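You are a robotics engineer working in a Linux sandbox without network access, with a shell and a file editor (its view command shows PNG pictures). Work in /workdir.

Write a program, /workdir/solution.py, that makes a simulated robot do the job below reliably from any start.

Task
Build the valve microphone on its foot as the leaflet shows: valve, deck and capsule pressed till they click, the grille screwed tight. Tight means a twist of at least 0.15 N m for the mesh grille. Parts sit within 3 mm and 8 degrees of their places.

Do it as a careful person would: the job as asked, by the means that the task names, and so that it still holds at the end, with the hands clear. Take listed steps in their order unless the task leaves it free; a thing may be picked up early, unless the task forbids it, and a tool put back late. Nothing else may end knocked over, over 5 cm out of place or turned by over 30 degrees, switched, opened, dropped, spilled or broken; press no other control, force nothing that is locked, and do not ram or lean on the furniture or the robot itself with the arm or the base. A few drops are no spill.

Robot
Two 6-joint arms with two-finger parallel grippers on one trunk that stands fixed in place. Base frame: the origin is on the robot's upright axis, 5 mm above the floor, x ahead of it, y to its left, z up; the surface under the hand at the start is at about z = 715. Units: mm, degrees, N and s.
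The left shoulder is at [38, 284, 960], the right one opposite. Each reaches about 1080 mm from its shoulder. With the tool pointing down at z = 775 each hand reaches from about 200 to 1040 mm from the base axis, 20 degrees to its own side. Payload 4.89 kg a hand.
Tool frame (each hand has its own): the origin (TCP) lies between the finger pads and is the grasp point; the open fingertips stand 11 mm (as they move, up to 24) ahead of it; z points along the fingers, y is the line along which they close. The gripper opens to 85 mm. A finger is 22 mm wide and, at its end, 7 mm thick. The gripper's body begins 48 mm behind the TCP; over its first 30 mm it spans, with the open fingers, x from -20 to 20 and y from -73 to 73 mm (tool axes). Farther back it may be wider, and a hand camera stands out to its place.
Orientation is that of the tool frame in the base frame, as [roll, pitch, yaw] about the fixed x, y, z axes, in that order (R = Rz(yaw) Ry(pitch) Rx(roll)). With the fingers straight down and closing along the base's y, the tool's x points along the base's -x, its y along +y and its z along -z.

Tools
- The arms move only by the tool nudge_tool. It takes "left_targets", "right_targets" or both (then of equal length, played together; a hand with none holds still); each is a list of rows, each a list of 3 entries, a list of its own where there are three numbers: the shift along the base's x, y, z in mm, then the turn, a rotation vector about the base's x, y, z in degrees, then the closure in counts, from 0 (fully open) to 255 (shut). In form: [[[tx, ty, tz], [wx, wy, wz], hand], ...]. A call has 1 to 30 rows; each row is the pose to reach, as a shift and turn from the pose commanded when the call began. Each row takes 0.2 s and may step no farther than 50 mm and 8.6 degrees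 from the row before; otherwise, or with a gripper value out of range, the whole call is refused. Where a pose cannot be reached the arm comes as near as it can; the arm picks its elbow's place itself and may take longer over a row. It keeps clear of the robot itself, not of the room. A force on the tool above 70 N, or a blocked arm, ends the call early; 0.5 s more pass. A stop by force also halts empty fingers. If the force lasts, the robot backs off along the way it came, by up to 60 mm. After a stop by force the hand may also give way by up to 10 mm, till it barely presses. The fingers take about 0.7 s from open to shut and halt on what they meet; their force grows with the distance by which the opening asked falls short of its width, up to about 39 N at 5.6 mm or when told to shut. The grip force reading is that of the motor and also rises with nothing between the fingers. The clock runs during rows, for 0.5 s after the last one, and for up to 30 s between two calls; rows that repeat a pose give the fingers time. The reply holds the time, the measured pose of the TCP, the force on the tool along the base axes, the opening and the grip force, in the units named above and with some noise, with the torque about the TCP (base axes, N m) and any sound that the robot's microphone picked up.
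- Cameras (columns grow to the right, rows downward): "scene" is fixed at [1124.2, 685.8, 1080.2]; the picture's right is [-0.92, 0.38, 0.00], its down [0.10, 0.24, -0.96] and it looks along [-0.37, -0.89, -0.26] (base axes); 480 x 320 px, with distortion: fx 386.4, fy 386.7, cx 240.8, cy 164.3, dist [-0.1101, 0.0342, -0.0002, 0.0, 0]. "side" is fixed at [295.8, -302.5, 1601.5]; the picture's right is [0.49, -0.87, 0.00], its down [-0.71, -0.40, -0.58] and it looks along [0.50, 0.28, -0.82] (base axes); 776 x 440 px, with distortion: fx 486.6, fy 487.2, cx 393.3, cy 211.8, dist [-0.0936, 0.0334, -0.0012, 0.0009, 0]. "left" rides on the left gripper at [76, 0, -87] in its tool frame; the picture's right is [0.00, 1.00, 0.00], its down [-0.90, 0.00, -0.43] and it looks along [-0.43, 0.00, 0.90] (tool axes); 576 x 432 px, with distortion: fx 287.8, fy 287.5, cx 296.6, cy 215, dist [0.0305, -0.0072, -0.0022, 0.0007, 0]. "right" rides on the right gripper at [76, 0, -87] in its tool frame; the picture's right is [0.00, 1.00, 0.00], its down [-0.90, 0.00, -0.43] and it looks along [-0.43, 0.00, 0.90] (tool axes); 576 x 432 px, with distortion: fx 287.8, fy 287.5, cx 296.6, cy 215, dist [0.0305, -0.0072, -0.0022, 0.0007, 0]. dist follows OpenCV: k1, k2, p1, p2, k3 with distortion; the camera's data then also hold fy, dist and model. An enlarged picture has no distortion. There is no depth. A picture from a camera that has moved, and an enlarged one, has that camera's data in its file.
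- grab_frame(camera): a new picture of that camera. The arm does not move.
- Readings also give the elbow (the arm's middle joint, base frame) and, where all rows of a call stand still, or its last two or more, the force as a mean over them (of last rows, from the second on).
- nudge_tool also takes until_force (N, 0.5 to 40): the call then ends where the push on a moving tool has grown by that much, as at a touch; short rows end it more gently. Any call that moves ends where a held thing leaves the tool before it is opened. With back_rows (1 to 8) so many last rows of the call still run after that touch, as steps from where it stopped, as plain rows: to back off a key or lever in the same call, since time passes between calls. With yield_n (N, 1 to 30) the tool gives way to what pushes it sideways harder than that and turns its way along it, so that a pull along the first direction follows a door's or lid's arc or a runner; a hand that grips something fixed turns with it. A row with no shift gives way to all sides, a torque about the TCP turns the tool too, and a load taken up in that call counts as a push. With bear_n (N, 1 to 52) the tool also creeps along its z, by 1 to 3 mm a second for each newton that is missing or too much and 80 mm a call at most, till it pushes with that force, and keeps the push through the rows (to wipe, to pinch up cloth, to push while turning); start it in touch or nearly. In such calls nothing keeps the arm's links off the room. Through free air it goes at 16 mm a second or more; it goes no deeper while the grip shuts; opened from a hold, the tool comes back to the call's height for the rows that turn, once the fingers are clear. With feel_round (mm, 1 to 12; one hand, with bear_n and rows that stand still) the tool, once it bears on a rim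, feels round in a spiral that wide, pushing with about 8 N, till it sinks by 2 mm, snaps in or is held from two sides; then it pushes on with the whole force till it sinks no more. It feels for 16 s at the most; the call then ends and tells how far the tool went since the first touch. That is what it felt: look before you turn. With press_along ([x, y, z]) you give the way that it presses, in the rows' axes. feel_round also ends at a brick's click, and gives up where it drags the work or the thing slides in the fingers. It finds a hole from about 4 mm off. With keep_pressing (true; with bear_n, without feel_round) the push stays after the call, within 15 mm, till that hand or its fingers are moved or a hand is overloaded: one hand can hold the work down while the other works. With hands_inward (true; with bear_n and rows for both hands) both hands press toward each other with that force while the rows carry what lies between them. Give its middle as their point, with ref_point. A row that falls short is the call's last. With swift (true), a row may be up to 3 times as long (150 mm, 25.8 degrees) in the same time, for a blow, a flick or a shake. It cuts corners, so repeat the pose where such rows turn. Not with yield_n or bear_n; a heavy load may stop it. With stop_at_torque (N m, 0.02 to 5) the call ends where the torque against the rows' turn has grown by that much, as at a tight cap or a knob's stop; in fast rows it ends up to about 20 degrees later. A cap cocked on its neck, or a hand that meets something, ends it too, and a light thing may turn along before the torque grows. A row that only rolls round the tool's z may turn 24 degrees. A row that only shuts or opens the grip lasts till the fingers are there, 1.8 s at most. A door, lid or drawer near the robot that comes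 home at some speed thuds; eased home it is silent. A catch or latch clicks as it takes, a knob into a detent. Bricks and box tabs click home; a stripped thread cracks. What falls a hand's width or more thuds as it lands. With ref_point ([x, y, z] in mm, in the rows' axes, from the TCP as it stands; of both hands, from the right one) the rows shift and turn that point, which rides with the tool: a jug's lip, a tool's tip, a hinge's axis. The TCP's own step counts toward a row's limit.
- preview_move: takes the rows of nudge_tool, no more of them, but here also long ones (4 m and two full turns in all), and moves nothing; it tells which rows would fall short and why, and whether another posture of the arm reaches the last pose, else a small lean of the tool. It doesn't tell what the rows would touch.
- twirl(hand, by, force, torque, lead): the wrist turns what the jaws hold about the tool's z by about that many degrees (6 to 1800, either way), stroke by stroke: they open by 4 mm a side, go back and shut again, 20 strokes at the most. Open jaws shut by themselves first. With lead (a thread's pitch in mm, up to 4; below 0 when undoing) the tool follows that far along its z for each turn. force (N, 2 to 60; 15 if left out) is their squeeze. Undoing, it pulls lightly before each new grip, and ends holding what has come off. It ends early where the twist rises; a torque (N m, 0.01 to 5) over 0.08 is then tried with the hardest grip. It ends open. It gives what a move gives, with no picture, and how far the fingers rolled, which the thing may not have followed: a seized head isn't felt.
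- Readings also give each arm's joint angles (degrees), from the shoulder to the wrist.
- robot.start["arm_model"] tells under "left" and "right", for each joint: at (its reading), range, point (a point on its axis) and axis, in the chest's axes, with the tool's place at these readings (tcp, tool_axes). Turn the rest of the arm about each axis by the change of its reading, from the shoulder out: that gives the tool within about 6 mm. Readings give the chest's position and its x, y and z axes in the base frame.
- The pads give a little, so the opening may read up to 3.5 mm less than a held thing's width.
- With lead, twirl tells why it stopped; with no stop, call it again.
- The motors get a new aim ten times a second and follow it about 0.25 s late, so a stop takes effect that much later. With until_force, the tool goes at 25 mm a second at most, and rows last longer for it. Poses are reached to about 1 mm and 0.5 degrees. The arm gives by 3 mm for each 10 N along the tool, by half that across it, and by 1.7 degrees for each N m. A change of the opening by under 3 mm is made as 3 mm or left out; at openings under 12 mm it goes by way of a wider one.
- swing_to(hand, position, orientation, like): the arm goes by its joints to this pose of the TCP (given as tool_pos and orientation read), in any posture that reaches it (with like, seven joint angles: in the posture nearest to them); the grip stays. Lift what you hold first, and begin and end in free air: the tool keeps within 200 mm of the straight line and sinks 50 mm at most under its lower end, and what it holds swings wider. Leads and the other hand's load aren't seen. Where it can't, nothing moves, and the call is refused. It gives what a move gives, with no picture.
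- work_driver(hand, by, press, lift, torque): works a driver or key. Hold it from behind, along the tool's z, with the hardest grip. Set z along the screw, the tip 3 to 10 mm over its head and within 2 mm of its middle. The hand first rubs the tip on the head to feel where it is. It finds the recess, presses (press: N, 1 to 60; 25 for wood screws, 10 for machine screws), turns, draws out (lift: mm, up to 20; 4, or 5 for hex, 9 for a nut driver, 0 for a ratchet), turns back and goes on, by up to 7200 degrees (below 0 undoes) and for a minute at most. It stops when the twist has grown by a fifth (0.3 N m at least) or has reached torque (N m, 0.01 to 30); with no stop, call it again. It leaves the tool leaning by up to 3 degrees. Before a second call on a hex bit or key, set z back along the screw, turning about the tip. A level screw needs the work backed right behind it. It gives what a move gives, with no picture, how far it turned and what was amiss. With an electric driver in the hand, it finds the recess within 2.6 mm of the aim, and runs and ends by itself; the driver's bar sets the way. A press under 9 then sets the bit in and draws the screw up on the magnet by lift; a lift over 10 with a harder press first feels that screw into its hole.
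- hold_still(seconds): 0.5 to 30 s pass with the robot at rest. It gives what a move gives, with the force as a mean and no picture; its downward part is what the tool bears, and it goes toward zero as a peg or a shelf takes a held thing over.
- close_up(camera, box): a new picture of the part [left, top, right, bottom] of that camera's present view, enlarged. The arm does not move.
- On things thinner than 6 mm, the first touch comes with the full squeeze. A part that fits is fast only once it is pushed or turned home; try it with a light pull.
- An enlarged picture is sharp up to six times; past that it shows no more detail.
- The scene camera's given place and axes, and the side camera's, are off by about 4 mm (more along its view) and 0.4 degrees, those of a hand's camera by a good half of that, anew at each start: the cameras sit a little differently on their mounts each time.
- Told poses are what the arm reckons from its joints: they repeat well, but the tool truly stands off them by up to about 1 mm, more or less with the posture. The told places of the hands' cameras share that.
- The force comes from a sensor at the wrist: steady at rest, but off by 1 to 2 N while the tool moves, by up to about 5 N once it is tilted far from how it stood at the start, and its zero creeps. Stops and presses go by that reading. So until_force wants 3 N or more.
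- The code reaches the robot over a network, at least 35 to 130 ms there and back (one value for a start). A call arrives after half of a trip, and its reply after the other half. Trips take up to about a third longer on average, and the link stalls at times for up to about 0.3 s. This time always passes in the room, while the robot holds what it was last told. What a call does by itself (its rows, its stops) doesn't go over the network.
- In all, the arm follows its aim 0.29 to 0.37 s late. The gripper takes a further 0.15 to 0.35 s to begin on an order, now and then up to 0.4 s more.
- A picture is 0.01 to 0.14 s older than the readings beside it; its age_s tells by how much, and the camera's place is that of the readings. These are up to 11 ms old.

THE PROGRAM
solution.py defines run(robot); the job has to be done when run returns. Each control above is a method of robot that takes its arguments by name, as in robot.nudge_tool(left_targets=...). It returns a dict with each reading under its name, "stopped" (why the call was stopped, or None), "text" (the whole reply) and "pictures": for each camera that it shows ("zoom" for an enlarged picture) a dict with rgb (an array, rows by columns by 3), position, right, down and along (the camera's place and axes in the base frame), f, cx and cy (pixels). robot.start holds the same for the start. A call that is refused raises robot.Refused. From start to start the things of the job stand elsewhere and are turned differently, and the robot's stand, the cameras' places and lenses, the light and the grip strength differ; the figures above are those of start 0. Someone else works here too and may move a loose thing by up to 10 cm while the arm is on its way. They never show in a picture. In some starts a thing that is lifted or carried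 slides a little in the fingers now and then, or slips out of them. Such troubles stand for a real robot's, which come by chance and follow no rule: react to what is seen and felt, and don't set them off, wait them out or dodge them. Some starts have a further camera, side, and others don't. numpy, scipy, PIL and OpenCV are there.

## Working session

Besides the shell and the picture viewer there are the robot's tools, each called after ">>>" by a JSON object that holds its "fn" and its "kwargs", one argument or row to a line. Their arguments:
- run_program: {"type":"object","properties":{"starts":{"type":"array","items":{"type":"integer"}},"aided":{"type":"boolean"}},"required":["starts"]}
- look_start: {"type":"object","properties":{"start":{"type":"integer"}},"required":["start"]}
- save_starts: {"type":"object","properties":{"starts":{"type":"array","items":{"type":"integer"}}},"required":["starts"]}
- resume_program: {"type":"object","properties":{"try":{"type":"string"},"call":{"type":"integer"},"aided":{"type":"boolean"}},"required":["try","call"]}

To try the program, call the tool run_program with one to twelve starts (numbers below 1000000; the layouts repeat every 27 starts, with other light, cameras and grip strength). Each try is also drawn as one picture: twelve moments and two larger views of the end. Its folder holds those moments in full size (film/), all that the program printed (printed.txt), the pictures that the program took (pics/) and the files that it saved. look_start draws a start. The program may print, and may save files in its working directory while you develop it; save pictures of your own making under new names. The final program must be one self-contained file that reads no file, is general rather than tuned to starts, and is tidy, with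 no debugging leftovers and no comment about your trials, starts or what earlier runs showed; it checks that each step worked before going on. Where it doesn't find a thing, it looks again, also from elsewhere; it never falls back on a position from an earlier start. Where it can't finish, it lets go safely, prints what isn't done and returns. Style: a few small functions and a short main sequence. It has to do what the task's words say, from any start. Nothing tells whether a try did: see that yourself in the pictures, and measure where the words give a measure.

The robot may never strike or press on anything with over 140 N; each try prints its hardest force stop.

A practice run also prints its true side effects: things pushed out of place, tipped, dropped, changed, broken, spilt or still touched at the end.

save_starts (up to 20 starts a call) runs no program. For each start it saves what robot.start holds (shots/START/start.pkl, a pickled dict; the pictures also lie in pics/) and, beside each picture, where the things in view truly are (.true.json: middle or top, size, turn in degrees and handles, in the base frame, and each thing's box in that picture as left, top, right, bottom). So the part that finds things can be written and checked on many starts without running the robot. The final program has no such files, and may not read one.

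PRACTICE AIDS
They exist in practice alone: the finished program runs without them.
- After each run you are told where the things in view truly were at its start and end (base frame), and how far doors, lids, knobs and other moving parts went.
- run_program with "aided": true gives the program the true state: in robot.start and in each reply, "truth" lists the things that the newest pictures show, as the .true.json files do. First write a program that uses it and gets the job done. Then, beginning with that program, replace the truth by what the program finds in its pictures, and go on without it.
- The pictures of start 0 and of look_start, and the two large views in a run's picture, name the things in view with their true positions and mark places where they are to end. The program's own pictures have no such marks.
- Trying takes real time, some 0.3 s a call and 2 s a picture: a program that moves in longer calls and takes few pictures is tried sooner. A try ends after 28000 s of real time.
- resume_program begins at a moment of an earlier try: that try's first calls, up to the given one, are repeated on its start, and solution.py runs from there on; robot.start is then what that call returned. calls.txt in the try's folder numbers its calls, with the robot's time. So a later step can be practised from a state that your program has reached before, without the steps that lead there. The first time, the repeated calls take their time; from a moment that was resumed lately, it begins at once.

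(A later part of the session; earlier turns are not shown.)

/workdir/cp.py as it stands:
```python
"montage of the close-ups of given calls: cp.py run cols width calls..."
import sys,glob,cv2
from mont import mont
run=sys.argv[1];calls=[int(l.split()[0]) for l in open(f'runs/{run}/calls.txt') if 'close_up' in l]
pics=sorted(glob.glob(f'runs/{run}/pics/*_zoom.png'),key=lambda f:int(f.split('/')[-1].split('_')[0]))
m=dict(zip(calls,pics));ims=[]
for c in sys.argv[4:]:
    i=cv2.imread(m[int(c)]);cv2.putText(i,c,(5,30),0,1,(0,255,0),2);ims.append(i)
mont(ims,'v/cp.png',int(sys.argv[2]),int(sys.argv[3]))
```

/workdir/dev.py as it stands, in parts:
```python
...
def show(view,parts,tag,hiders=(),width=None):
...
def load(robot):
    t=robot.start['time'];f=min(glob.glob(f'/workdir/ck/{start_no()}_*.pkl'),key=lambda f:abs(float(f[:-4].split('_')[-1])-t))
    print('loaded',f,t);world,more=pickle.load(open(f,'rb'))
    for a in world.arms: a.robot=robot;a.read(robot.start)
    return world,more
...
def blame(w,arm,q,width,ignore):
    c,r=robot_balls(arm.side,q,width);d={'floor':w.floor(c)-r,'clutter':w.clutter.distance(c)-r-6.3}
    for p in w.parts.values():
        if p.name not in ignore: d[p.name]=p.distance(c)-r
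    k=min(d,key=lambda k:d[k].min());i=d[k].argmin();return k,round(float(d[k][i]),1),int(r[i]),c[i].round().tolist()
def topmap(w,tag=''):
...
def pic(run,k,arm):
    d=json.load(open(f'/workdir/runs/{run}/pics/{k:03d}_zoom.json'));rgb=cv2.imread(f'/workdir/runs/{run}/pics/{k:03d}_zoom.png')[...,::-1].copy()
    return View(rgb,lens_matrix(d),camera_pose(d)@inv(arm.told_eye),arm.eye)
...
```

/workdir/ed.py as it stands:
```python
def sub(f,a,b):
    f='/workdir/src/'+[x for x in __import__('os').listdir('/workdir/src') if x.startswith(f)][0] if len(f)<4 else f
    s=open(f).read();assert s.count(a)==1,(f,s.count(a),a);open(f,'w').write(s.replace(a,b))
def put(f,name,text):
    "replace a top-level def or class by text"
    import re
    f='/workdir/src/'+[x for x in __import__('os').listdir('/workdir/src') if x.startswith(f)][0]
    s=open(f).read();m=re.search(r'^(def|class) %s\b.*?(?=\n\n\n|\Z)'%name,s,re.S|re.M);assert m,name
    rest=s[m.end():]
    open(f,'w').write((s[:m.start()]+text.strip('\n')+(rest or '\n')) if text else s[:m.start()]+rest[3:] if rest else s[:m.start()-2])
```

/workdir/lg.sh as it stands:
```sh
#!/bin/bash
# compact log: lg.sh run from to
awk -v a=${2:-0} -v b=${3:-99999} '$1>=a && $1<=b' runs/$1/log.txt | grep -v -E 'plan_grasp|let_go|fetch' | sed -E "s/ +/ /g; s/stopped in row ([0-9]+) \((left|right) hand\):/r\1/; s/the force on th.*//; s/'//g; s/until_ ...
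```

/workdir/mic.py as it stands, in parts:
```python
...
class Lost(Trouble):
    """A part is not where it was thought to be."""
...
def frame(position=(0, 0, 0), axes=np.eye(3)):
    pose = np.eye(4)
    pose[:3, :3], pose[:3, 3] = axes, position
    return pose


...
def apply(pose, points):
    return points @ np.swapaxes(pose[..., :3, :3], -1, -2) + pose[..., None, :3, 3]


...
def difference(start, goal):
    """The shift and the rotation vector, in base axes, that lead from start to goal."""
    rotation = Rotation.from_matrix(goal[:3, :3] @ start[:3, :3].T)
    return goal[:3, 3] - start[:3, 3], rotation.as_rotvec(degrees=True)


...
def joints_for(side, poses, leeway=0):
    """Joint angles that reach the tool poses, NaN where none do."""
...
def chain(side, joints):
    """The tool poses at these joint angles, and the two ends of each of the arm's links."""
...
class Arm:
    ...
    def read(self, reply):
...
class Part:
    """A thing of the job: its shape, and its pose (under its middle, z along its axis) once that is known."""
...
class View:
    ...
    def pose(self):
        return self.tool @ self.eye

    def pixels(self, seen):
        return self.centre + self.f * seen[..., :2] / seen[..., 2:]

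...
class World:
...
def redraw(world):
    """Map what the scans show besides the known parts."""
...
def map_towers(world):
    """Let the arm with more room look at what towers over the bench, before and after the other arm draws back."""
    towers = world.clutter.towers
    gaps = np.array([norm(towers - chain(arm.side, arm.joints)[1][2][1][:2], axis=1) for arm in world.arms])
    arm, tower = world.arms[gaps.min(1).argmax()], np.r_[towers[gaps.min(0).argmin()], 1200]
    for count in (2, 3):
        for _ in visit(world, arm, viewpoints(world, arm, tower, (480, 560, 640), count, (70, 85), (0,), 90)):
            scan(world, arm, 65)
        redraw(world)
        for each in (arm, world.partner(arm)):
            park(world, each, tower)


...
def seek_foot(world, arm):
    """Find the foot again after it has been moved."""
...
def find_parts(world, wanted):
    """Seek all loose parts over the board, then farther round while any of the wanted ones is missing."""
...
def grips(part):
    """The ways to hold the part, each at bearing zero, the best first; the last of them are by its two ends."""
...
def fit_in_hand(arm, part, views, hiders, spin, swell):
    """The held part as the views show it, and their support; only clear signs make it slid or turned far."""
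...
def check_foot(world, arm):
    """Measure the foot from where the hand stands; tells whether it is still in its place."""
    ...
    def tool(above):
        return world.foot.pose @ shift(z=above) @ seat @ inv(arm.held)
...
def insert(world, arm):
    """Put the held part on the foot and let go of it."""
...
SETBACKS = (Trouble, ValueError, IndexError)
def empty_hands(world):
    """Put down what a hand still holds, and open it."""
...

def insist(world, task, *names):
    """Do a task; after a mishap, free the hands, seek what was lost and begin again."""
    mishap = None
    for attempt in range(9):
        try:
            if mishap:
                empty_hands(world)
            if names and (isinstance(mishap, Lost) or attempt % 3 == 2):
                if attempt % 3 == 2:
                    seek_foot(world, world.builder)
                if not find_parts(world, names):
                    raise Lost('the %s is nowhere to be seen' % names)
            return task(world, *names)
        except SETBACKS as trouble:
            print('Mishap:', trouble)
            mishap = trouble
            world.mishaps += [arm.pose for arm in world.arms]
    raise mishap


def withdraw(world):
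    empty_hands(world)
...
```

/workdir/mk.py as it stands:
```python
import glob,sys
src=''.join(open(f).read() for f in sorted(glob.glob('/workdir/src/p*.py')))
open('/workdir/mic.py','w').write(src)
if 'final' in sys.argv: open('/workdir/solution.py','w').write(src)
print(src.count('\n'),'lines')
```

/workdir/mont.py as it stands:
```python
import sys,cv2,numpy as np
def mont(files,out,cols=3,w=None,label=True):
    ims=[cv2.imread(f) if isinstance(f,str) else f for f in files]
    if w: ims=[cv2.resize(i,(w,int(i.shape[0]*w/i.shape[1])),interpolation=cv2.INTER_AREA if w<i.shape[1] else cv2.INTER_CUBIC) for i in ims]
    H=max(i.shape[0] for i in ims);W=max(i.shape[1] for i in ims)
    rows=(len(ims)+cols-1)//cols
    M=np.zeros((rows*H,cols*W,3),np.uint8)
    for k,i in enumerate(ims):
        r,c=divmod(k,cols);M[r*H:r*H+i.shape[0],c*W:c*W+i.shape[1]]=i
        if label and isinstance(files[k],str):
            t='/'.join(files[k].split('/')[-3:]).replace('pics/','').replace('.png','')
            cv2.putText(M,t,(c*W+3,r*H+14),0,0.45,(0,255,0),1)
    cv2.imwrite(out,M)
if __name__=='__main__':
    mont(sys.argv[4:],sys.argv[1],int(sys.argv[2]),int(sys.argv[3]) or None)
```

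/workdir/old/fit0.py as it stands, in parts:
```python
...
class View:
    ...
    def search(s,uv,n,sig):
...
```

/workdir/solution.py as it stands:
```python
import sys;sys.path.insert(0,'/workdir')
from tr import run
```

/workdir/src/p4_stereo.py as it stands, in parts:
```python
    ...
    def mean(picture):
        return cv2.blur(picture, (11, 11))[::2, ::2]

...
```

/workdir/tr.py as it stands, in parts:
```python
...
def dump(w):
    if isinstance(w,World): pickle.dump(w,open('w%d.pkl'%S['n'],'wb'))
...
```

View /workdir/v/cp.png

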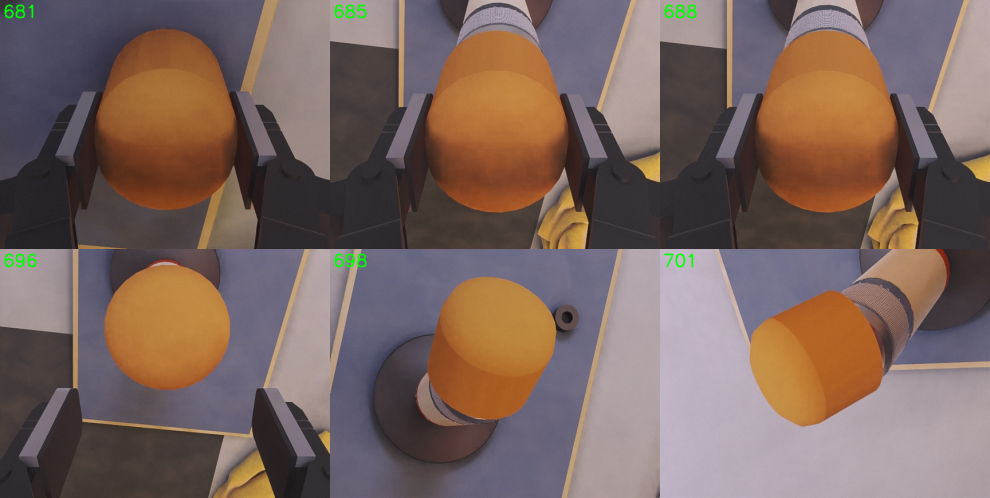

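View /workdir/runs/100_start49/film.png

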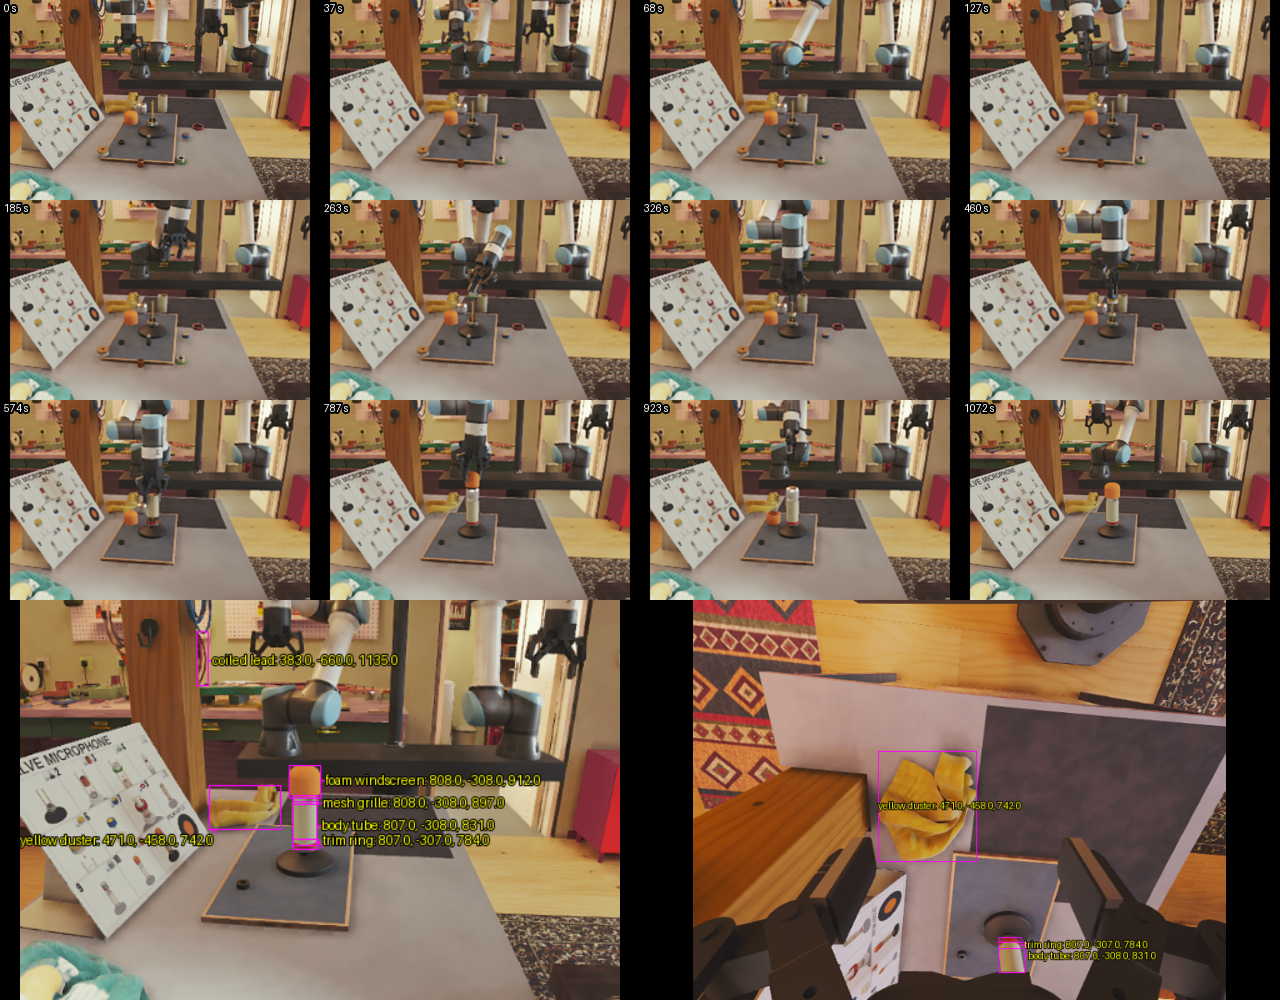

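```bash
cd /workdir; python3 cp.py 100_start49 3 330 470 474 475 477 478 485; cat src/p4_stereo.py | sed -n 55,120p; cat > t45.py <<'E'
from dev import *
w=pickle.load(open('runs/100_start49/w553.pkl','rb'));a=w.arms[1];w.margin=0
print('now',a.pose[:3,3],a.joints,w.daring)
v=pic('100_start49',int(sorted(glob.glob('runs/100_start49/pics/*_zoom.json'),key=lambda f:abs(int(os.path.basename(f)[:-10])-551))[0].split('/')[-1][:-10]),a)
print('before',v.tool[:3,3],joints_for(-1,v.tool))
w2=pickle.load(open('runs/100_start49/w557.pkl','rb'));print(w2.arms[1].pose[:3,3],w2.arms[1].joints)
for p in (a.pose,frame((696.6,-327.1,1226.5),a.pose[:3,:3]),frame((723.6,-328.2,1208.7),a.pose[:3,:3])):
    q=joints_for(-1,p,30);print(q,blame(w,a,q,85,()),[e.round() for e in chain(-1,q)[1][2]])
cv2.imwrite('v/a.png',topmap(w))
E
python3 t45.py
```

```text
        shown = self.view.shows(pixels) & (seen[:, 2] > 0)
        u, v = (pixels * shown[:, None] / 2).astype(int).T
        depth, tolerance = self.depth[v, u] * shown, 10 + 0.03 * seen[:, 2]
        return (depth > 0) * (1 * (abs(depth - seen[:, 2]) < tolerance) - (depth > seen[:, 2] + 2 * tolerance))


def cloud(scans):
    """The points that, like their neighbours, no other scan contradicts."""
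    points = np.vstack([scan.points for scan in scans])
    votes = sum(scan.votes(points) for scan in scans)
    tree = cKDTree(points)
    nearby = np.concatenate([votes[tree.query(some, 30)[1]].mean(1) for some in np.array_split(points, 20)])
    return points[(votes > 0) & (nearby > 0.7)]


def table_height(points):
    near = points[(points[:, 0] < 950) & (abs(points[:, 2] - 720) < 50), 2]
    counts, levels = np.histogram(near, np.arange(670, 771))
    counts = ndimage.gaussian_filter1d(counts * 1.0, 1.5)
    peaks = (counts == ndimage.maximum_filter1d(counts, 7)) & (counts > 0.4 * counts.max())
    return levels[peaks.argmax()] + 0.5


def distance_field(solid):
    """How many cells each cell is from the nearest solid one."""
    flat = np.array([cv2.distanceTransform(np.uint8(~layer), cv2.DIST_L2, 0) ** 2 for layer in solid])
    layers = np.arange(len(solid), dtype='f4')[:, None, None]
    return np.sqrt([(flat + (layers - layer) ** 2).min(0) for layer in layers])


class Clutter:
    """All that stands on the bench, as solid cells. A tall thing whose top was not seen is taken to go on upward."""
    CELL, CORNER, SHAPE = 10, np.array([200, -1000, 680]), (116, 201, 83)

    def __init__(self, points, table, scans):
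        counts = np.zeros(self.SHAPE, 'f4')
        np.add.at(counts, self.cells(points[points[:, 2] > table + 28]), 1)
        solid = (counts > 0) & (ndimage.uniform_filter(counts, 3) * 27 > 11.5)
        groups = ndimage.label(ndimage.maximum_filter(solid, (5, 5, 9)))[0]
        levels = self.CORNER[2] + self.CELL * np.arange(self.SHAPE[2])
        solid &= np.isin(groups, groups[..., levels < table + 100])
        tops = (levels * solid).max(-1)
        high = np.argwhere(tops > table + 110)
        feet = np.c_[self.CORNER[:2] + self.CELL * high, tops[tuple(high.T)]]
        above = (feet[:, None] + UP * np.arange(20, 200, 10)[:, None]).reshape(-1, 3)
        seen_through = sum(scan.votes(above) < 0 for scan in scans).reshape(-1, 18).sum(1) > 2
        open_ended = tuple(high[~seen_through].T)
        solid[open_ended] |= levels > tops[open_ended][:, None]
        tops[open_ended] = levels[-1]
        self.towers = self.CORNER[:2] + self.CELL * np.argwhere(tops > table + 300)
        bridged = ndimage.minimum_filter1d(ndimage.maximum_filter1d(solid | (levels < table), 31), 23)
        self.solid = bridged & (levels <= tops[..., None])
        self.field = self.CELL * distance_field(self.solid)

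    def cells(self, points):
        cells = np.clip(((points - self.CORNER) / self.CELL + 0.5).astype(int), 0, np.array(self.SHAPE) - 1)
        return tuple(np.moveaxis(cells, -1, 0))

    def distance(self, points):
        return self.field[self.cells(points)] + np.maximum(self.CORNER[0] - points[..., 0], 0)
now [ 721.4 -329.3 1231.4] [ -7.64  13.69  66.91  95.03 100.43  70.81] 0
before [ 894.13 -371.08 1030.27] [  -6.56   42.26   51.73  105.5    92.34 -126.73]
[ 720.5 -330.1 1231.9] [ -7.69  13.55  67.01  95.01 100.35  70.73]
[ -7.64  13.69  66.91  95.03 100.43  70.81] ('clutter', 46.2, 46, [541.0, -498.0, 1437.0]) [array([ 161., -424., 1373.]), array([ 552., -477., 1438.])]
[ -7.75  10.01  72.14  96.56 100.46  70.69] ('clutter', 39.9, 46, [516.0, -495.0, 1432.0]) [array([ 134., -421., 1379.]), array([ 527., -475., 1433.])]
[ -7.5   13.59  70.39  98.43 100.4   70.94] ('clutter', 46.2, 46, [544.0, -497.0, 1414.0]) [array([ 160., -424., 1373.]), array([ 555., -476., 1415.])]
```

View /workdir/v/cp.png

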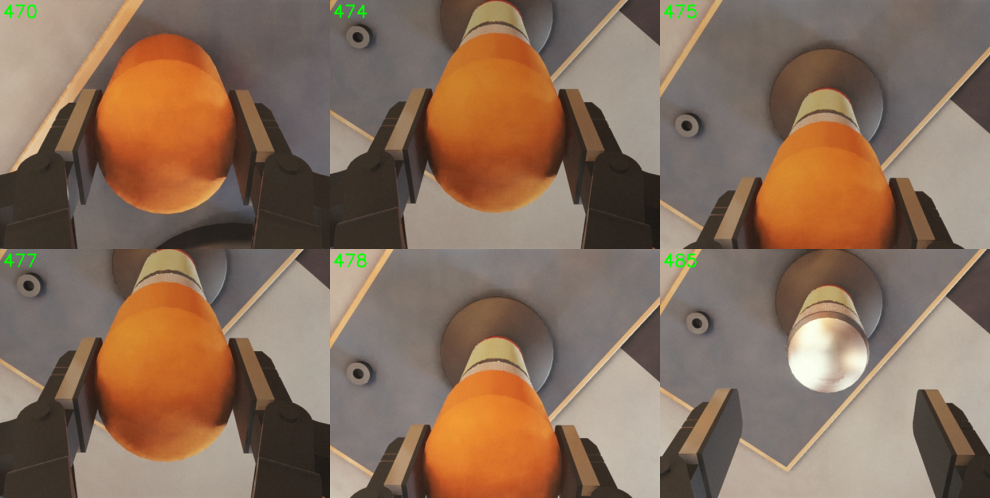

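```bash
cd /workdir; grep -l "something outside" runs/0[6-9]*/log.txt runs/1*/log.txt runs/09*/printed.txt 2>/dev/null | tr '\n' ' '; grep -h "> .*something outside" runs/0[6-9]*/log.txt | cut -c1-200 | head; cat > t46.py <<'E'
from dev import *
import mont
w=pickle.load(open('runs/100_start49/w553.pkl','rb'));a=w.arms[1]
ims=[]
line=np.linspace((134,-421,1379),(527,-475,1433),12)
for s in w.scans:
    v=s.view;im=v.rgb[...,::-1].copy();seen=apply(inv(v.pose),np.vstack([line+(0,-64,0)]))
    print(v.pose[:3,3].round(),v.pose[:3,2].round(2))
    if v.pose[2,2]>-.7:
        for p,q in zip(v.pixels(seen),seen):
            if q[2]>50: cv2.circle(im,tuple(p.astype(int).tolist()),3,(0,255,0),-1)
        ims.append(im)
mont.mont(ims[-6:],'v/b.png',3,440)
c=w.clutter
for z in range(1100,1501,40):
    k=(z-680)//10;ij=np.argwhere(c.solid[:,:,k]);p=c.CORNER[:2]+10*ij;p=p[(p[:,0]<750)&(p[:,1]<-300)]
    print(z,p.min(0) if len(p) else None,p.max(0) if len(p) else None)
E
python3 t46.py
```

```text
runs/088_start70/log.txt runs/091_start97/log.txt runs/100_start49/log.txt runs/091_start97/printed.txt    4  448.5  > r {'until_force': 6} [1042.8, -151.7, 773.3] F [0.0, -1.3, 0.5] M [0.16, 0.01, 0.04] w 40.0 stopped in row 4 (right hand): the arm was blocked (forearm on something outside); the comman
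  31   31.0   > r {} [479.3, -465.0, 1024.5] F [0.5, 0.4, 0.3] M [-0.03, 0.09, 0.01] w 85.1 stopped in row 2 (right hand): the arm was blocked (forearm on something outside); the commanded pose is now
  64   62.4   > r {} [474.3, -451.4, 1023.8] F [-0.3, -0.4, 0.3] M [0.08, -0.04, 0.03] w 85.1 stopped in row 2 (right hand): the arm was blocked (forearm on something outside); the commanded pose is n
  97   94.1   > r {} [469.8, -435.5, 1023.0] F [0.2, -0.4, 0.3] M [0.08, 0.03, 0.01] w 85.1 stopped in row 2 (right hand): the arm was blocked (forearm on something outside); the commanded pose is now
 130  124.9   > r {} [477.4, -414.5, 1023.3] F [0.3, 0.0, 0.0] M [0.02, 0.03, 0.0] w 85.1 stopped in row 2 (right hand): the arm was blocked (forearm on something outside); the commanded pose is now t
 163  156.4   > r {} [467.1, -411.4, 1022.3] F [0.8, -0.5, 0.0] M [0.09, 0.1, 0.01] w 85.1 stopped in row 2 (right hand): the arm was blocked (forearm on something outside); the commanded pose is now 
[ 453.   33. 1151.] [ 0.37 -0.22 -0.9 ]
[ 506.   -0. 1171.] [ 0.45 -0.62 -0.65]
[ 506.  -85. 1233.] [ 0.12 -0.99 -0.11]
[ 347. -401. 1087.] [ 0.39 -0.18 -0.9 ]
[ 402. -423. 1107.] [ 0.76 -0.01 -0.65]
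[ 469. -378. 1166.] [ 0.88  0.47 -0.11]
[ 305. -391. 1249.] [0.26 0.96 0.09]
[ 304. -391. 1248.] [0.26 0.96 0.1 ]
1100 [ 410 -680] [ 610 -580]
1140 [ 410 -680] [ 610 -580]
1180 [ 410 -680] [ 610 -580]
1220 [ 410 -680] [ 610 -580]
1260 [ 410 -680] [ 610 -580]
1300 [ 410 -680] [ 610 -580]
1340 [ 410 -680] [ 610 -580]
1380 [ 410 -680] [ 610 -580]
1420 [ 410 -680] [ 610 -580]
1460 [ 410 -680] [ 610 -580]
1500 [ 410 -680] [ 610 -580]
```

View /workdir/v/b.png

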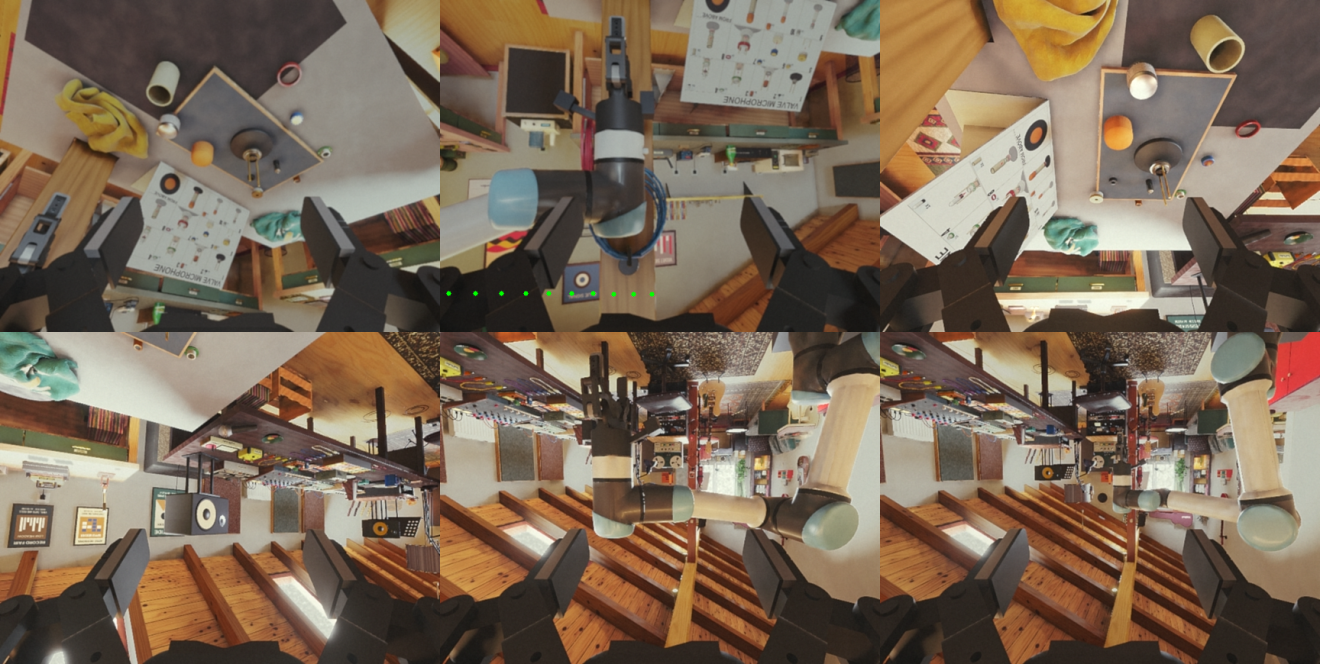

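```bash
cd /workdir; sed -n 1,56p src/p4_stereo.py; cat > t47.py <<'E'
from dev import *
import sys
for d in sorted(sum((glob.glob(f'runs/{r}_start*') for r in sys.argv[1:]),[])):
    n=int(d.split('start')[1]);t=re.findall(r'([\d.]+)\s+CHECKPOINT',open(d+'/log.txt').read())
    if not t: continue
    w=pickle.load(open(f'ck/{n}_{t[0]}.pkl','rb'))[0]
    c=w.clutter;T=c.towers;T=T[(T[:,1]<-100)&(T[:,0]<1100)]
    def ext(z):
        p=c.CORNER[:2]+10*np.argwhere(c.solid[:,:,(z-680)//10]);p=p[(p[:,1]<-100)&(p[:,0]<1100)];return p[:,1].max() if len(p) else None
    print(d[5:],len(w.scans),[round(float(s.view.pose[1,2]),1) for s in w.scans[6:]],T.mean(0).round() if len(T) else None,[int(ext(z) or 0) for z in (1100,1300,1380,1480)])
E
python3 t47.py 092 098 099 100
```

```text
# ---------------------------------------------------------------- depth from three pictures

def texture(view):
    """The picture's fine detail, evened out in contrast."""
    grey = toned(view.rgb).mean(2)
    detail = grey - cv2.GaussianBlur(grey, (0, 0), 3)
    return detail / np.sqrt(cv2.GaussianBlur(detail ** 2, (0, 0), 3) + 0.03 ** 2)


def stereo(views):
    """The depth at every second pixel of the first view, where the two others bear it out; else 0."""
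    first, nearness = views[0], np.arange(0, 1 / 170, 5e-5)
    own, *others = (texture(view) for view in views)

    def mean(picture):
        return cv2.blur(picture, (11, 11))[::2, ::2]

    def likeness(view, other, near):
        relative = inv(view.pose) @ first.pose
        warp = view.matrix @ (relative[:3, :3] + near * np.outer(relative[:3, 3], UP)) @ inv(first.matrix)
        moved = cv2.warpPerspective(other, warp, first.size.tolist(), flags=cv2.INTER_LINEAR | cv2.WARP_INVERSE_MAP)
        return mean(moved * own) / np.sqrt(mean(moved ** 2) + 0.02)
    scores = np.array([np.minimum(*(likeness(view, other, near) for view, other in zip(views[1:], others)))
                       for near in nearness]) / np.sqrt(mean(own ** 2) + 0.02)
    best = np.clip(scores.argmax(0), 1, len(nearness) - 2)
    before, peak, after = (np.take_along_axis(scores, best[None] + k, 0)[0] for k in (-1, 0, 1))
    rival = functools.reduce(np.maximum, (score * (abs(best - k) > 4) for k, score in enumerate(scores)))
    sure = (peak > 0.6) & (peak > rival + 0.15) & (best > 8) & (peak >= before) & (peak >= after)
    sure = cv2.filterSpeckles((best * sure).astype(np.int16), 0, 30, 1)[0] > 0
    exact = best + np.clip(0.5 * (before - after) / np.minimum(before - 2 * peak + after, -1e-6), -0.5, 0.5)
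    return sure / (nearness[1] * exact)


class Scan:
    """The points in the room that three nearby views show, without those on the arms."""

    def __init__(self, views, arms):
        self.view, self.depth = views[0], stereo(views)
        v, u = np.nonzero(self.depth)
        rays = np.c_[2 * u, 2 * v, np.ones(len(u))] @ inv(self.view.matrix).T
        points, eye = apply(self.view.pose, rays * self.depth[v, u, None]), self.view.pose[:3, 3]
        centres, radii = (np.concatenate(both) for both in zip(*(robot_balls(a.side, a.joints, 85) for a in arms)))
        large = (norm(centres - eye, axis=1) > 200) & (radii > 10)
        free = ~np.concatenate([behind(eye, some, centres[large], radii[large] + 25)
                                for some in np.array_split(apply(self.view.pose, rays * 2000), 20)])
        self.depth[v, u] *= free
        self.points = points[free & ((points > (220, -1000, 600)) & (points < (1350, 1000, 1500))).all(1)]

    def votes(self, points):
        """1 for points that this scan saw too, -1 for those that it looked through."""
        seen = apply(inv(self.view.pose), points)
        pixels = self.view.pixels(seen)
        shown = self.view.shows(pixels) & (seen[:, 2] > 0)
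        u, v = (pixels * shown[:, None] / 2).astype(int).T
092_start82 11 [-0.9, -1.0, -0.9, -1.0, -0.7] [ 513. -272.] [-220, -180, -180, -180]
092_start84 11 [-1.0, -0.9, -1.0, -0.8, -0.9] [ 500. -359.] [-310, -260, -260, -280]
092_start85 8 [-1.0, -0.9] [ 506. -599.] [-570, -550, -540, -550]
092_start86 11 [-0.7, -0.8, -0.7, -0.8, -0.5] [ 874. -233.] [-160, -110, -110, -110]
092_start88 11 [-0.7, -0.5, -0.7, -0.5, -0.8] [ 891. -194.] [-110, -110, -110, -110]
092_start91 11 [-0.9, -1.0, -0.9, -1.0, -0.7] [ 809. -536.] [-460, -430, -440, -440]
092_start93 11 [-0.9, -0.5, -0.7, -1.0, -0.3] [ 819. -178.] [-110, -110, -110, -110]
092_start94 11 [-1.0, -0.8, -1.0, -0.8, -0.9] [ 816. -577.] [-500, -480, -510, -510]
092_start95 8 [-1.0, -0.9] [ 492. -488.] [-450, -440, -440, -440]
092_start97 8 [-1.0, -0.9] [ 523. -563.] [-540, -510, -490, -510]
098_start20 11 [-0.7, -1.0, -0.7, -1.0, -0.8] [ 882. -254.] [-180, -140, -140, -140]
098_start22 8 [-1.0, -0.9] [ 494. -601.] [-580, -540, -530, -540]
098_start25 11 [-0.9, -0.9, -0.9, -0.9, -0.7] [ 891. -486.] [-410, -370, -370, -370]
098_start26 11 [-0.8, -1.0, -0.9, -0.9, -1.0] [ 879. -522.] [-450, -420, -440, -440]
098_start47 11 [-0.7, -0.5, -0.7, -0.8, -0.5] [ 894. -259.] [-180, -140, -140, -140]
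098_start49 8 [1.0, 1.0] [ 469. -606.] [-580, -580, -580, -580]
098_start52 11 [-0.8, -1.0, -0.9, -0.7, -0.9] [ 901. -482.] [-410, -380, -380, -380]
098_start53 11 [-1.0, -0.8, -0.9, -0.9, -0.7] [ 874. -520.] [-450, -410, -430, -430]
099_start48 11 [-0.9, -0.7, -0.7, -1.0, -0.8] [ 895. -308.] [-240, -190, -190, -190]
099_start50 11 [-1.0, -0.9, -1.0, -0.9, -1.0] [ 720. -676.] [-600, -560, -600, -600]
099_start51 11 [-1.0, -0.8, -1.0, -0.8, -0.9] [ 466. -402.] [-350, -330, -320, -330]
099_start74 11 [-0.9, -0.7, -0.7, -0.3, -0.5] [ 899. -214.] [-190, -190, -190, -190]
099_start75 11 [-0.9, -0.7, -0.7, -1.0, -0.8] [ 900. -310.] [-230, -190, -190, -190]
099_start76 8 [-1.0, -0.9] [ 486. -592.] [-580, -530, -540, -550]
099_start77 11 [-1.0, -0.9, -1.0, -0.9, -1.0] [ 723. -678.] [-610, -560, -600, -600]
099_start78 11 [-1.0, -0.9, -1.0, -0.9, -0.9] [ 464. -423.] [-360, -330, -330, -360]
099_start79 11 [-1.0, -0.8, -0.9, -0.7, -0.9] [ 899. -481.] [-410, -380, -380, -380]
099_start80 11 [-0.9, -1.0, -0.9, -1.0, -0.7] [ 881. -514.] [-440, -420, -430, -430]
100_start100 11 [-1.0, -0.8, -0.9, -0.7, -0.9] [ 905. -468.] [-390, -360, -380, -380]
100_start101 11 [-0.7, -1.0, -0.7, -1.0, -0.8] [ 887. -252.] [-180, -130, -130, -130]
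100_start102 11 [-0.9, -0.7, -0.7, -1.0, -0.5] [ 901. -319.] [-230, -190, -190, -190]
100_start103 8 [-1.0, -0.9] [ 496. -602.] [-580, -550, -540, -550]
100_start104 11 [-1.0, -0.8, -1.0, -0.9, -1.0] [ 725. -679.] [-600, -570, -590, -590]
100_start105 11 [-1.0, -0.8, -1.0, -0.8, -0.9] [ 450. -404.] [-370, -330, -320, -330]
100_start106 11 [-0.9, -0.7, -0.9, -0.7, -0.9] [ 891. -477.] [-410, -370, -370, -370]
100_start49 8 [1.0, 1.0] [ 474. -609.] [-580, -580, -580, -580]
100_start75 11 [-0.9, -0.7, -0.7, -1.0, -0.8] [ 902. -310.] [-230, -190, -190, -190]
100_start99 11 [-0.7, -1.0, -0.7, -1.0, -0.8] [ 902. -262.] [-180, -150, -150, -150]
```

```bash
cd /workdir; cat > t48.py <<'E'
from dev import *
import sys
for d in ['runs/100_start49','runs/098_start49','runs/100_start103','runs/099_start76','runs/092_start85','runs/092_start95','runs/092_start97','runs/099_start74']:
    n=int(d.split('start')[1]);t=re.findall(r'([\d.]+)\s+CHECKPOINT',open(d+'/log.txt').read())
    w=pickle.load(open(f'ck/{n}_{t[0]}.pkl','rb'))[0];S=w.scans;w.parts={};w.board=None
    for k in (6,8,11)[:2+(len(S)>8)]:
        w.scans=S[:k];redraw(w);T=w.clutter.towers
        g=ndimage.label(ndimage.maximum_filter(w.clutter.solid[...,40],7))[0];lab=g[tuple(((T-w.clutter.CORNER[:2])//10).T)]
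        print(d[5:],k,[(T[lab==l].mean(0).round().tolist(),int((lab==l).sum())) for l in set(lab)])
E
python3 t48.py; head -c 600 runs/100_start49/log.txt
```

```text
100_start49 6 [([474.0, -609.0], 39), ([423.0, 73.0], 3)]
100_start49 8 [([474.0, -609.0], 39)]
098_start49 6 [([469.0, -606.0], 31), ([425.0, 75.0], 4)]
098_start49 8 [([469.0, -606.0], 31)]
100_start103 6 [([570.0, -657.0], 13), ([484.0, -601.0], 109)]
100_start103 8 [([548.0, -625.0], 21), ([488.0, -598.0], 137)]
099_start76 6 [([535.0, -615.0], 11), ([478.0, -589.0], 124)]
099_start76 8 [([521.0, -603.0], 13), ([482.0, -590.0], 133)]
092_start85 6 [([475.0, -540.0], 2), ([496.0, -599.0], 123), ([730.0, -650.0], 1), ([975.0, -718.0], 6)]
092_start85 8 [([510.0, -540.0], 3), ([496.0, -598.0], 148), ([997.0, -723.0], 3)]
092_start95 6 [([553.0, -563.0], 10), ([476.0, -484.0], 96), ([647.0, -513.0], 3), ([750.0, -560.0], 1), ([987.0, -566.0], 34)]
092_start95 8 [([553.0, -563.0], 10), ([477.0, -480.0], 109), ([990.0, -515.0], 2)]
092_start97 6 [([603.0, -643.0], 10), ([426.0, -692.0], 5), ([511.0, -573.0], 61), ([780.0, -650.0], 1)]
092_start97 8 [([570.0, -585.0], 18), ([430.0, -690.0], 3), ([518.0, -557.0], 111)]
099_start74 6 [([887.0, -226.0], 25), ([1020.0, -135.0], 2), ([1298.0, 158.0], 4)]
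099_start74 8 [([892.0, -222.0], 23), ([1298.0, 158.0], 4)]
099_start74 11 [([892.0, -222.0], 23)]
   6    2.8  map_bench
  69   76.7  find_foot
  79  111.1   fit#2 find_foot foot 4 0.62 [0.84 0.52 1.27] [ 0.01 -0.    3.82] sw -0.00
  79  111.1  find_parts
 130  153.0   = 1.00
 130  153.0  right 0.9857857796219159 {'foot': [807.0, -307.0, 802.0], 'tube': [540.0, -265.0, 767.0], 'foam': [714.0, -404.0, 762.0], 'card': [997.0, -209.0, 733.0], 'grille': [598.0, -365.0, 761.0], 'can': [1027.0, -337.0, 736.0], 'holder': [902.0, -416.0, 741.0], 'deck': [974.0, -467.0, 745.0], 'ring': [741.0, -115.0, 730.0], 'valve': [911.0, -317.0, 758.0], 'capsule': [835.0, -178.0, 735.0]}
 131  184.6  CHECKPOIN
```

```bash
cd /workdir; cat > e9.py <<'E'
from ed import *
sub('p7','''    gaps = np.array([norm(towers - chain(arm.side, arm.joints)[1][2][1][:2], axis=1) for arm in world.arms])
    arm, tower = world.arms[gaps.min(1).argmax()], np.r_[towers[gaps.min(0).argmin()], 1200]
''','''    gaps = cdist([chain(arm.side, arm.joints)[1][2][1][:2] for arm in world.arms], towers)
    cramped = np.percentile(gaps, 30, axis=1).argmin()
    arm, tower = world.arms[1 - cramped], np.r_[towers[gaps[cramped].argmin()], 1200]
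''')
E
python3 e9.py; python3 mk.py; cat cp.py; cat > t49.py <<'E'
"foam in hand"
from dev import *
import sys,shutil
shutil.rmtree('dbg',True);out=[]
for d in sorted(sum((glob.glob(f'runs/{r}_start*') for r in sys.argv[1:]),[])):
    n=int(d.split('start')[1]);L=open(d+'/log.txt').read();t=re.findall(r'([\d.]+)\s+CHECKPOINT foam',L)
    if not t: continue
    w=pickle.load(open(f'ck/{n}_{t[0]}.pkl','rb'))[0];arm=w.builder
    m=re.search(r'pick \w+ foam grip\(tilt (-?\d+) cost \d+\) 1.00\n(?:(?!pick \w+ foam grip).*\n)*?\s*(\d+) +[\d.]+ +insert.*\n.*\n\s*(\d+).*check_foot.*\n\s*(\d+).*check_foot.*\n(.*)',L)
    if not m: print(d,'none');continue
    calls=[int(l.split()[0]) for l in open(d+'/calls.txt') if 'close_up' in l];fs=sorted(int(os.path.basename(f)[:-9]) for f in glob.glob(d+'/pics/*_zoom.png'));M=dict(zip(calls,fs))
    ks=[max(c for c in calls if c<int(m[2])),int(m[3])-1,int(m[4])-1]
    out.append((d[5:],copy.copy(arm),w.size,int(m[1]),[pic(d[5:],M[k],arm) for k in ks],m[5]))
pickle.dump(out,open('data/foam.pkl','wb'));print(len(out))
E
python3 t49.py 092 098 099 100
```

```text
1894 lines
"montage of the close-ups of given calls: cp.py run cols width calls..."
import sys,glob,cv2
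from mont import mont
run=sys.argv[1];calls=[int(l.split()[0]) for l in open(f'runs/{run}/calls.txt') if 'close_up' in l]
pics=sorted(glob.glob(f'runs/{run}/pics/*_zoom.png'),key=lambda f:int(f.split('/')[-1].split('_')[0]))
m=dict(zip(calls,pics));ims=[]
for c in sys.argv[4:]:
    i=cv2.imread(m[int(c)]);cv2.putText(i,c,(5,30),0,1,(0,255,0),2);ims.append(i)
mont(ims,'v/cp.png',int(sys.argv[2]),int(sys.argv[3]))
37
```

```bash
cd /workdir; cat > t50.py <<'E'
from dev import *
import shutil
shutil.rmtree('dbg',True)
for run,arm,size,tilt,views,line in pickle.load(open('data/foam.pkl','rb')):
    part=Part('foam',size);v=views[0];arm.pose=v.tool;arm.width=2*part.radius-8
    grip=min(grips(part),key=lambda g:abs(np.degrees(np.arccos(-g.pose[2,2]*.99999))*np.sign(-g.pose[2,0]+1e-9)-tilt))
    held=inv(grip.pose);txt=''
    for v in views:
        arm.pose=v.tool;part.pose=arm.pose@held
        across,axis=arm.pose[:3,1],part.pose[:3,2];axes=Rotation.from_matrix(np.c_[np.cross(across, axis), across, axis]).as_matrix()
        g,r=fit_in_hand(arm,part,[v],(),.01,.1)
        d=(g.middle-part.middle)@axes
        txt+=' | %.2f %5.1f %5.1f %5.1f'%(r,d[0],d[2],(difference(part.pose,g.pose)[1]@axes)[1])
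        show(v,[g],f'{run} {r:.2f}',width=arm.width)
    print(run,'%3d'%tilt,txt,re.findall(r' w ([\d.]+)',line),round(2*part.radius))
E
python3 t50.py
```

```text
092_start82   0  | 0.27  -0.2  -0.3  -0.5 | 0.73   9.6 -28.5  -3.3 | 0.70   9.6 -28.4  -3.0 ['50.0'] 57
092_start84   0  | 0.38   0.3  -1.3  -0.2 | 0.30   0.1  -1.2  -0.3 | 0.33  -0.2  -0.2  -0.1 ['60.4'] 61
092_start85   0  | 0.44   2.4  -2.4  -3.7 | 0.71   7.3 -27.2  -1.8 | 0.29   0.5  -1.1  -0.7 ['58.5'] 60
092_start86   0  | 0.26   1.1   0.6  -1.4 | 0.23   1.4  -0.4  -0.9 | 0.23   1.2   0.1  -1.1 ['48.3'] 57
092_start88   0  | 0.31   0.2  -0.0  -0.4 | 0.73   9.2 -28.3  -1.6 | 0.71   8.9 -27.5  -1.5 ['53.2'] 60
092_start91  15  | 0.23   1.6  -2.7   0.4 | 0.22   0.9  -1.5  -0.2 | 0.19   0.5  -0.9  -0.6 ['52.0'] 60
092_start93   0  | 0.38  -0.6   0.6  -1.0 | 0.74   7.2 -22.3  -2.5 | 0.68   7.3 -23.1  -2.5 ['55.4'] 57
092_start94   0  | 0.30   1.6  -2.7   0.2 | 0.30   1.6  -3.1   0.4 | 0.32   1.4  -2.9   0.6 ['48.8'] 58
092_start95  15  | 0.62  10.3 -16.0  -2.9 | 0.66  11.1 -16.9  -2.3 | 0.62  11.1 -17.2  -2.7 ['58.4'] 60
092_start97  15  | 0.58   8.0 -14.6  -1.9 | 0.65   8.3 -15.9  -4.1 | 0.63   8.4 -15.9  -3.6 ['56.0'] 57
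098_start20   0  | 0.40   0.7  -1.5  -0.2 | 0.35   0.8  -1.6  -0.1 | 0.37   0.7  -1.8   0.4 ['48.5'] 57
098_start22  15  | 0.19   1.1  -2.2   0.9 | 0.62  14.7 -23.7  -4.2 | 0.63  15.1 -24.0  -2.8 ['49.6'] 58
098_start25  30  | 0.61  13.2 -12.9  -2.3 | 0.65  13.2 -12.9  -3.5 | 0.67  13.3 -13.0  -3.2 [] 59
098_start26   0  | 0.25  -1.9   0.1  -0.7 | 0.29  -1.8  -0.1  -0.6 | 0.25  -1.8  -0.2  -0.4 ['53.2'] 63
098_start47   0  | 0.28   0.6  -1.6  -0.1 | 0.36   0.3  -1.2   0.2 | 0.39  -0.3   0.1   0.1 ['49.6'] 57
098_start52  30  | 0.63  14.1 -12.0  -3.4 | 0.66  14.4 -12.8  -3.5 | 0.66  14.2 -12.5  -3.8 ['51.1'] 59
098_start53   0  | 0.52   0.9  -1.7  -0.2 | 0.35   0.8  -0.7  -0.4 | 0.34   0.8  -0.7  -0.4 ['62.4'] 63
099_start48   8  | 0.71   8.3 -18.5  -2.4 | 0.64   8.3 -20.3  -4.3 | 0.66   8.2 -19.9  -3.9 ['58.5'] 61
099_start50   0  | 0.37   1.6   0.9  -0.1 | 0.31   1.6   0.8  -2.6 | 0.29   1.6  -0.8  -1.7 ['51.6'] 60
099_start51   0  | 0.32   0.4  -1.4  -0.5 | 0.33   0.4  -1.4  -0.4 | 0.27   0.3  -1.6  -0.0 ['56.3'] 58
099_start74   0  | 0.26   0.8  -1.0  -0.3 | 0.71  11.0 -29.1  -2.7 | 0.69  11.0 -29.1  -2.5 ['54.4'] 57
099_start75   8  | 0.61  10.0 -19.1  -2.4 | 0.70  10.4 -20.2  -2.9 | 0.70  10.3 -20.0  -2.8 ['59.3'] 61
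099_start76  22  | 0.26   0.2   0.3  -0.7 | 0.21  -0.4   1.3  -1.6 | 0.27   0.1   0.1  -0.4 ['50.9'] 58
099_start77   0  | 0.68   5.7 -19.3  -2.2 | 0.72   6.3 -21.5  -2.6 | 0.72   6.3 -21.1  -2.7 ['58.3'] 60
099_start78   0  | 0.77  10.2 -27.1   5.2 | 0.35  -0.5  -1.8   0.1 | 0.25  -0.7  -1.8   0.5 ['50.3'] 58
099_start79  30  | 0.62  12.8 -13.0  -2.6 | 0.63  12.9 -13.4  -3.3 | 0.64  13.0 -13.4  -3.1 ['57.4'] 59
099_start80   0  | 0.28   0.7  -1.4  -0.1 | 0.29   0.6  -1.2   0.1 | 0.27   0.7  -1.3   0.2 ['54.0'] 63
100_start100  15  | 0.19   1.3  -2.5   0.1 | 0.65   9.6 -17.1  -3.0 | 0.65   9.7 -17.1  -2.8 ['58.9'] 61
100_start101   0  | 0.26   1.1  -2.4  -0.0 | 0.29   0.3  -0.9  -0.2 | 0.30   0.3  -1.0   0.1 ['48.1'] 57
100_start102   8  | 0.18   1.3  -2.2   0.5 | 0.60  13.7 -28.2  -2.8 | 0.69  13.7 -28.2  -3.0 ['51.7'] 61
100_start103  15  | 0.64   8.9 -14.6  -2.7 | 0.63   9.6 -16.1  -3.3 | 0.65   9.7 -16.0  -2.5 ['57.3'] 58
100_start104   0  | 0.34   0.3  -1.7  -0.2 | 0.31   0.4  -1.9  -0.1 | 0.32   0.4  -1.9  -0.3 ['53.3'] 60
100_start105   0  | 0.31   1.8  -3.1  -0.2 | 0.30   1.8  -2.6   0.7 | 0.32   1.8  -2.8   0.8 ['49.3'] 58
100_start106  30  | 0.59  12.6 -11.8  -1.9 | 0.63  12.3 -11.7  -3.7 | 0.61  12.3 -11.8  -3.7 [] 59
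100_start49  -8  | 0.67   7.1 -25.9   2.4 | 0.64   7.3 -27.1   2.4 | 0.65   7.4 -27.2   2.6 ['50.0'] 58
100_start75   8  | 0.26   1.9  -3.1   0.2 | 0.64  11.4 -24.4  -3.7 | 0.64  11.5 -24.4  -3.6 ['58.9'] 61
100_start99   8  | 0.65  10.7 -21.2  -1.8 | 0.69  11.0 -23.2  -3.9 | 0.69  11.1 -23.0  -3.3 ['50.9'] 58
```

```bash
cd /workdir; cat > e9.py <<'E'
from ed import *
put('p9','insist','''
def insist(world, task, *names):
    """Do a task; after a mishap, free the hands, seek what was lost and begin again."""
    mishap, lost = None, False
    for attempt in range(9):
        try:
            if mishap:
                empty_hands(world)
            if names and attempt % 3 == 2:
                lost = True
                seek_foot(world, world.builder)
            if names and lost and not find_parts(world, names):
                raise Lost('the %s is nowhere to be seen' % names)
            lost = False
            return task(world, *names)
        except SETBACKS as trouble:
            print('Mishap:', trouble)
            mishap, lost = trouble, lost or isinstance(trouble, Lost)
            world.mishaps += [arm.pose for arm in world.arms]
    raise mishap
''')
E
python3 e9.py; python3 mk.py; W=150 ./lg.sh 100_start105 150 182 | grep -v fit_nearby
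```

```text
1895 lines
 150 196.1 CHECKPOINT can MB 260 real 261
 150 196.1 ===== can
 150 196.1 examine left can
 155 208.6 fit#8 examine can 2 0.72 [-0.07 -0.02 0.01] [0.02 0.17 0.] sw -2.25
 155 208.6 pick left can grip(tilt 45 cost 32) 1.00
 158 215.4 fit#9 pick can 1 0.83 [0.37 -0.16 0.14] [0.07 0.7 0.] sw -1.91
 158 215.4 fit#11 pick can 3 0.72 [0.02 -0.06 0.01] [0.03 0.37 0.] sw -2.14
 162 221.5 fit#12 fit_in_hand can 1 0.71 [0.26 -0.01 -0.36] [-0.04 -0.2 0.] sw -2.46
 162 221.5 fit#13 fit_in_hand can 1 0.71 [-2.02 -0.02 0.46] [-0.08 -0.21 -0.] sw -1.97
 163 224.1 insert left
 163 224.1 lower left
 166 229.9 fit#14 fit_in_hand can 1 0.45 [-0.55 0.02 -1.8] [-0.04 9.49 0.] sw -2.45
 166 229.9 fit#15 fit_in_hand can 1 0.75 [-5.2 0.06 1.18] [-0.29 0.22 -0.] sw -2.44
 167 229.9 fit#16 check_foot foot 1 0.72 [0.34 0.45 0.01] [-0. -0. 0.55] sw 0.03
 167 229.9 = 0.00
 169 232.7 fit#17 check_foot foot 1 0.68 [0.04 -0.37 0.02] [-0. 0. -0.21] sw 0.14
 169 232.7 lower left
 172 235.3 fit#18 fit_in_hand can 1 0.41 [-0.88 0.04 -0.31] [-0.01 -0.26 0.] sw -2.42
 172 235.3 fit#19 fit_in_hand can 1 0.69 [-4.39 -0. 0.66] [-0.24 -1.2 -0.] sw -2.44
 173 235.3 fit#20 check_foot foot 1 0.71 [-0. 0.41 -0.04] [-0. -0. -0.44] sw -0.05
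 174 237.2 > l {uf: 5} [744.3,-71.4,904.7] F [0.0,0.2,1.1] M [-0.12,0.23,-0.01] w 20.4 r2 
 174 237.2 !! Trouble r2 
 174 237.2 empty_hands
 175 239.8 set_down left
 178 247.4 > l {uf: 3} [632.4,8.3,777.9] F [0.1,-0.7,1.3] M [0.21,0.14,0.03] w 20.4 r6 
 182 252.8 ===== can
 182 252.8 examine left can
```

```bash
cd /workdir; d=runs/100_start105/dbg; python3 mont.py v/a.png 3 420 $d/012* $d/014* $d/015* $d/018* $d/019* $d/020*
```

```text
(no output)
```

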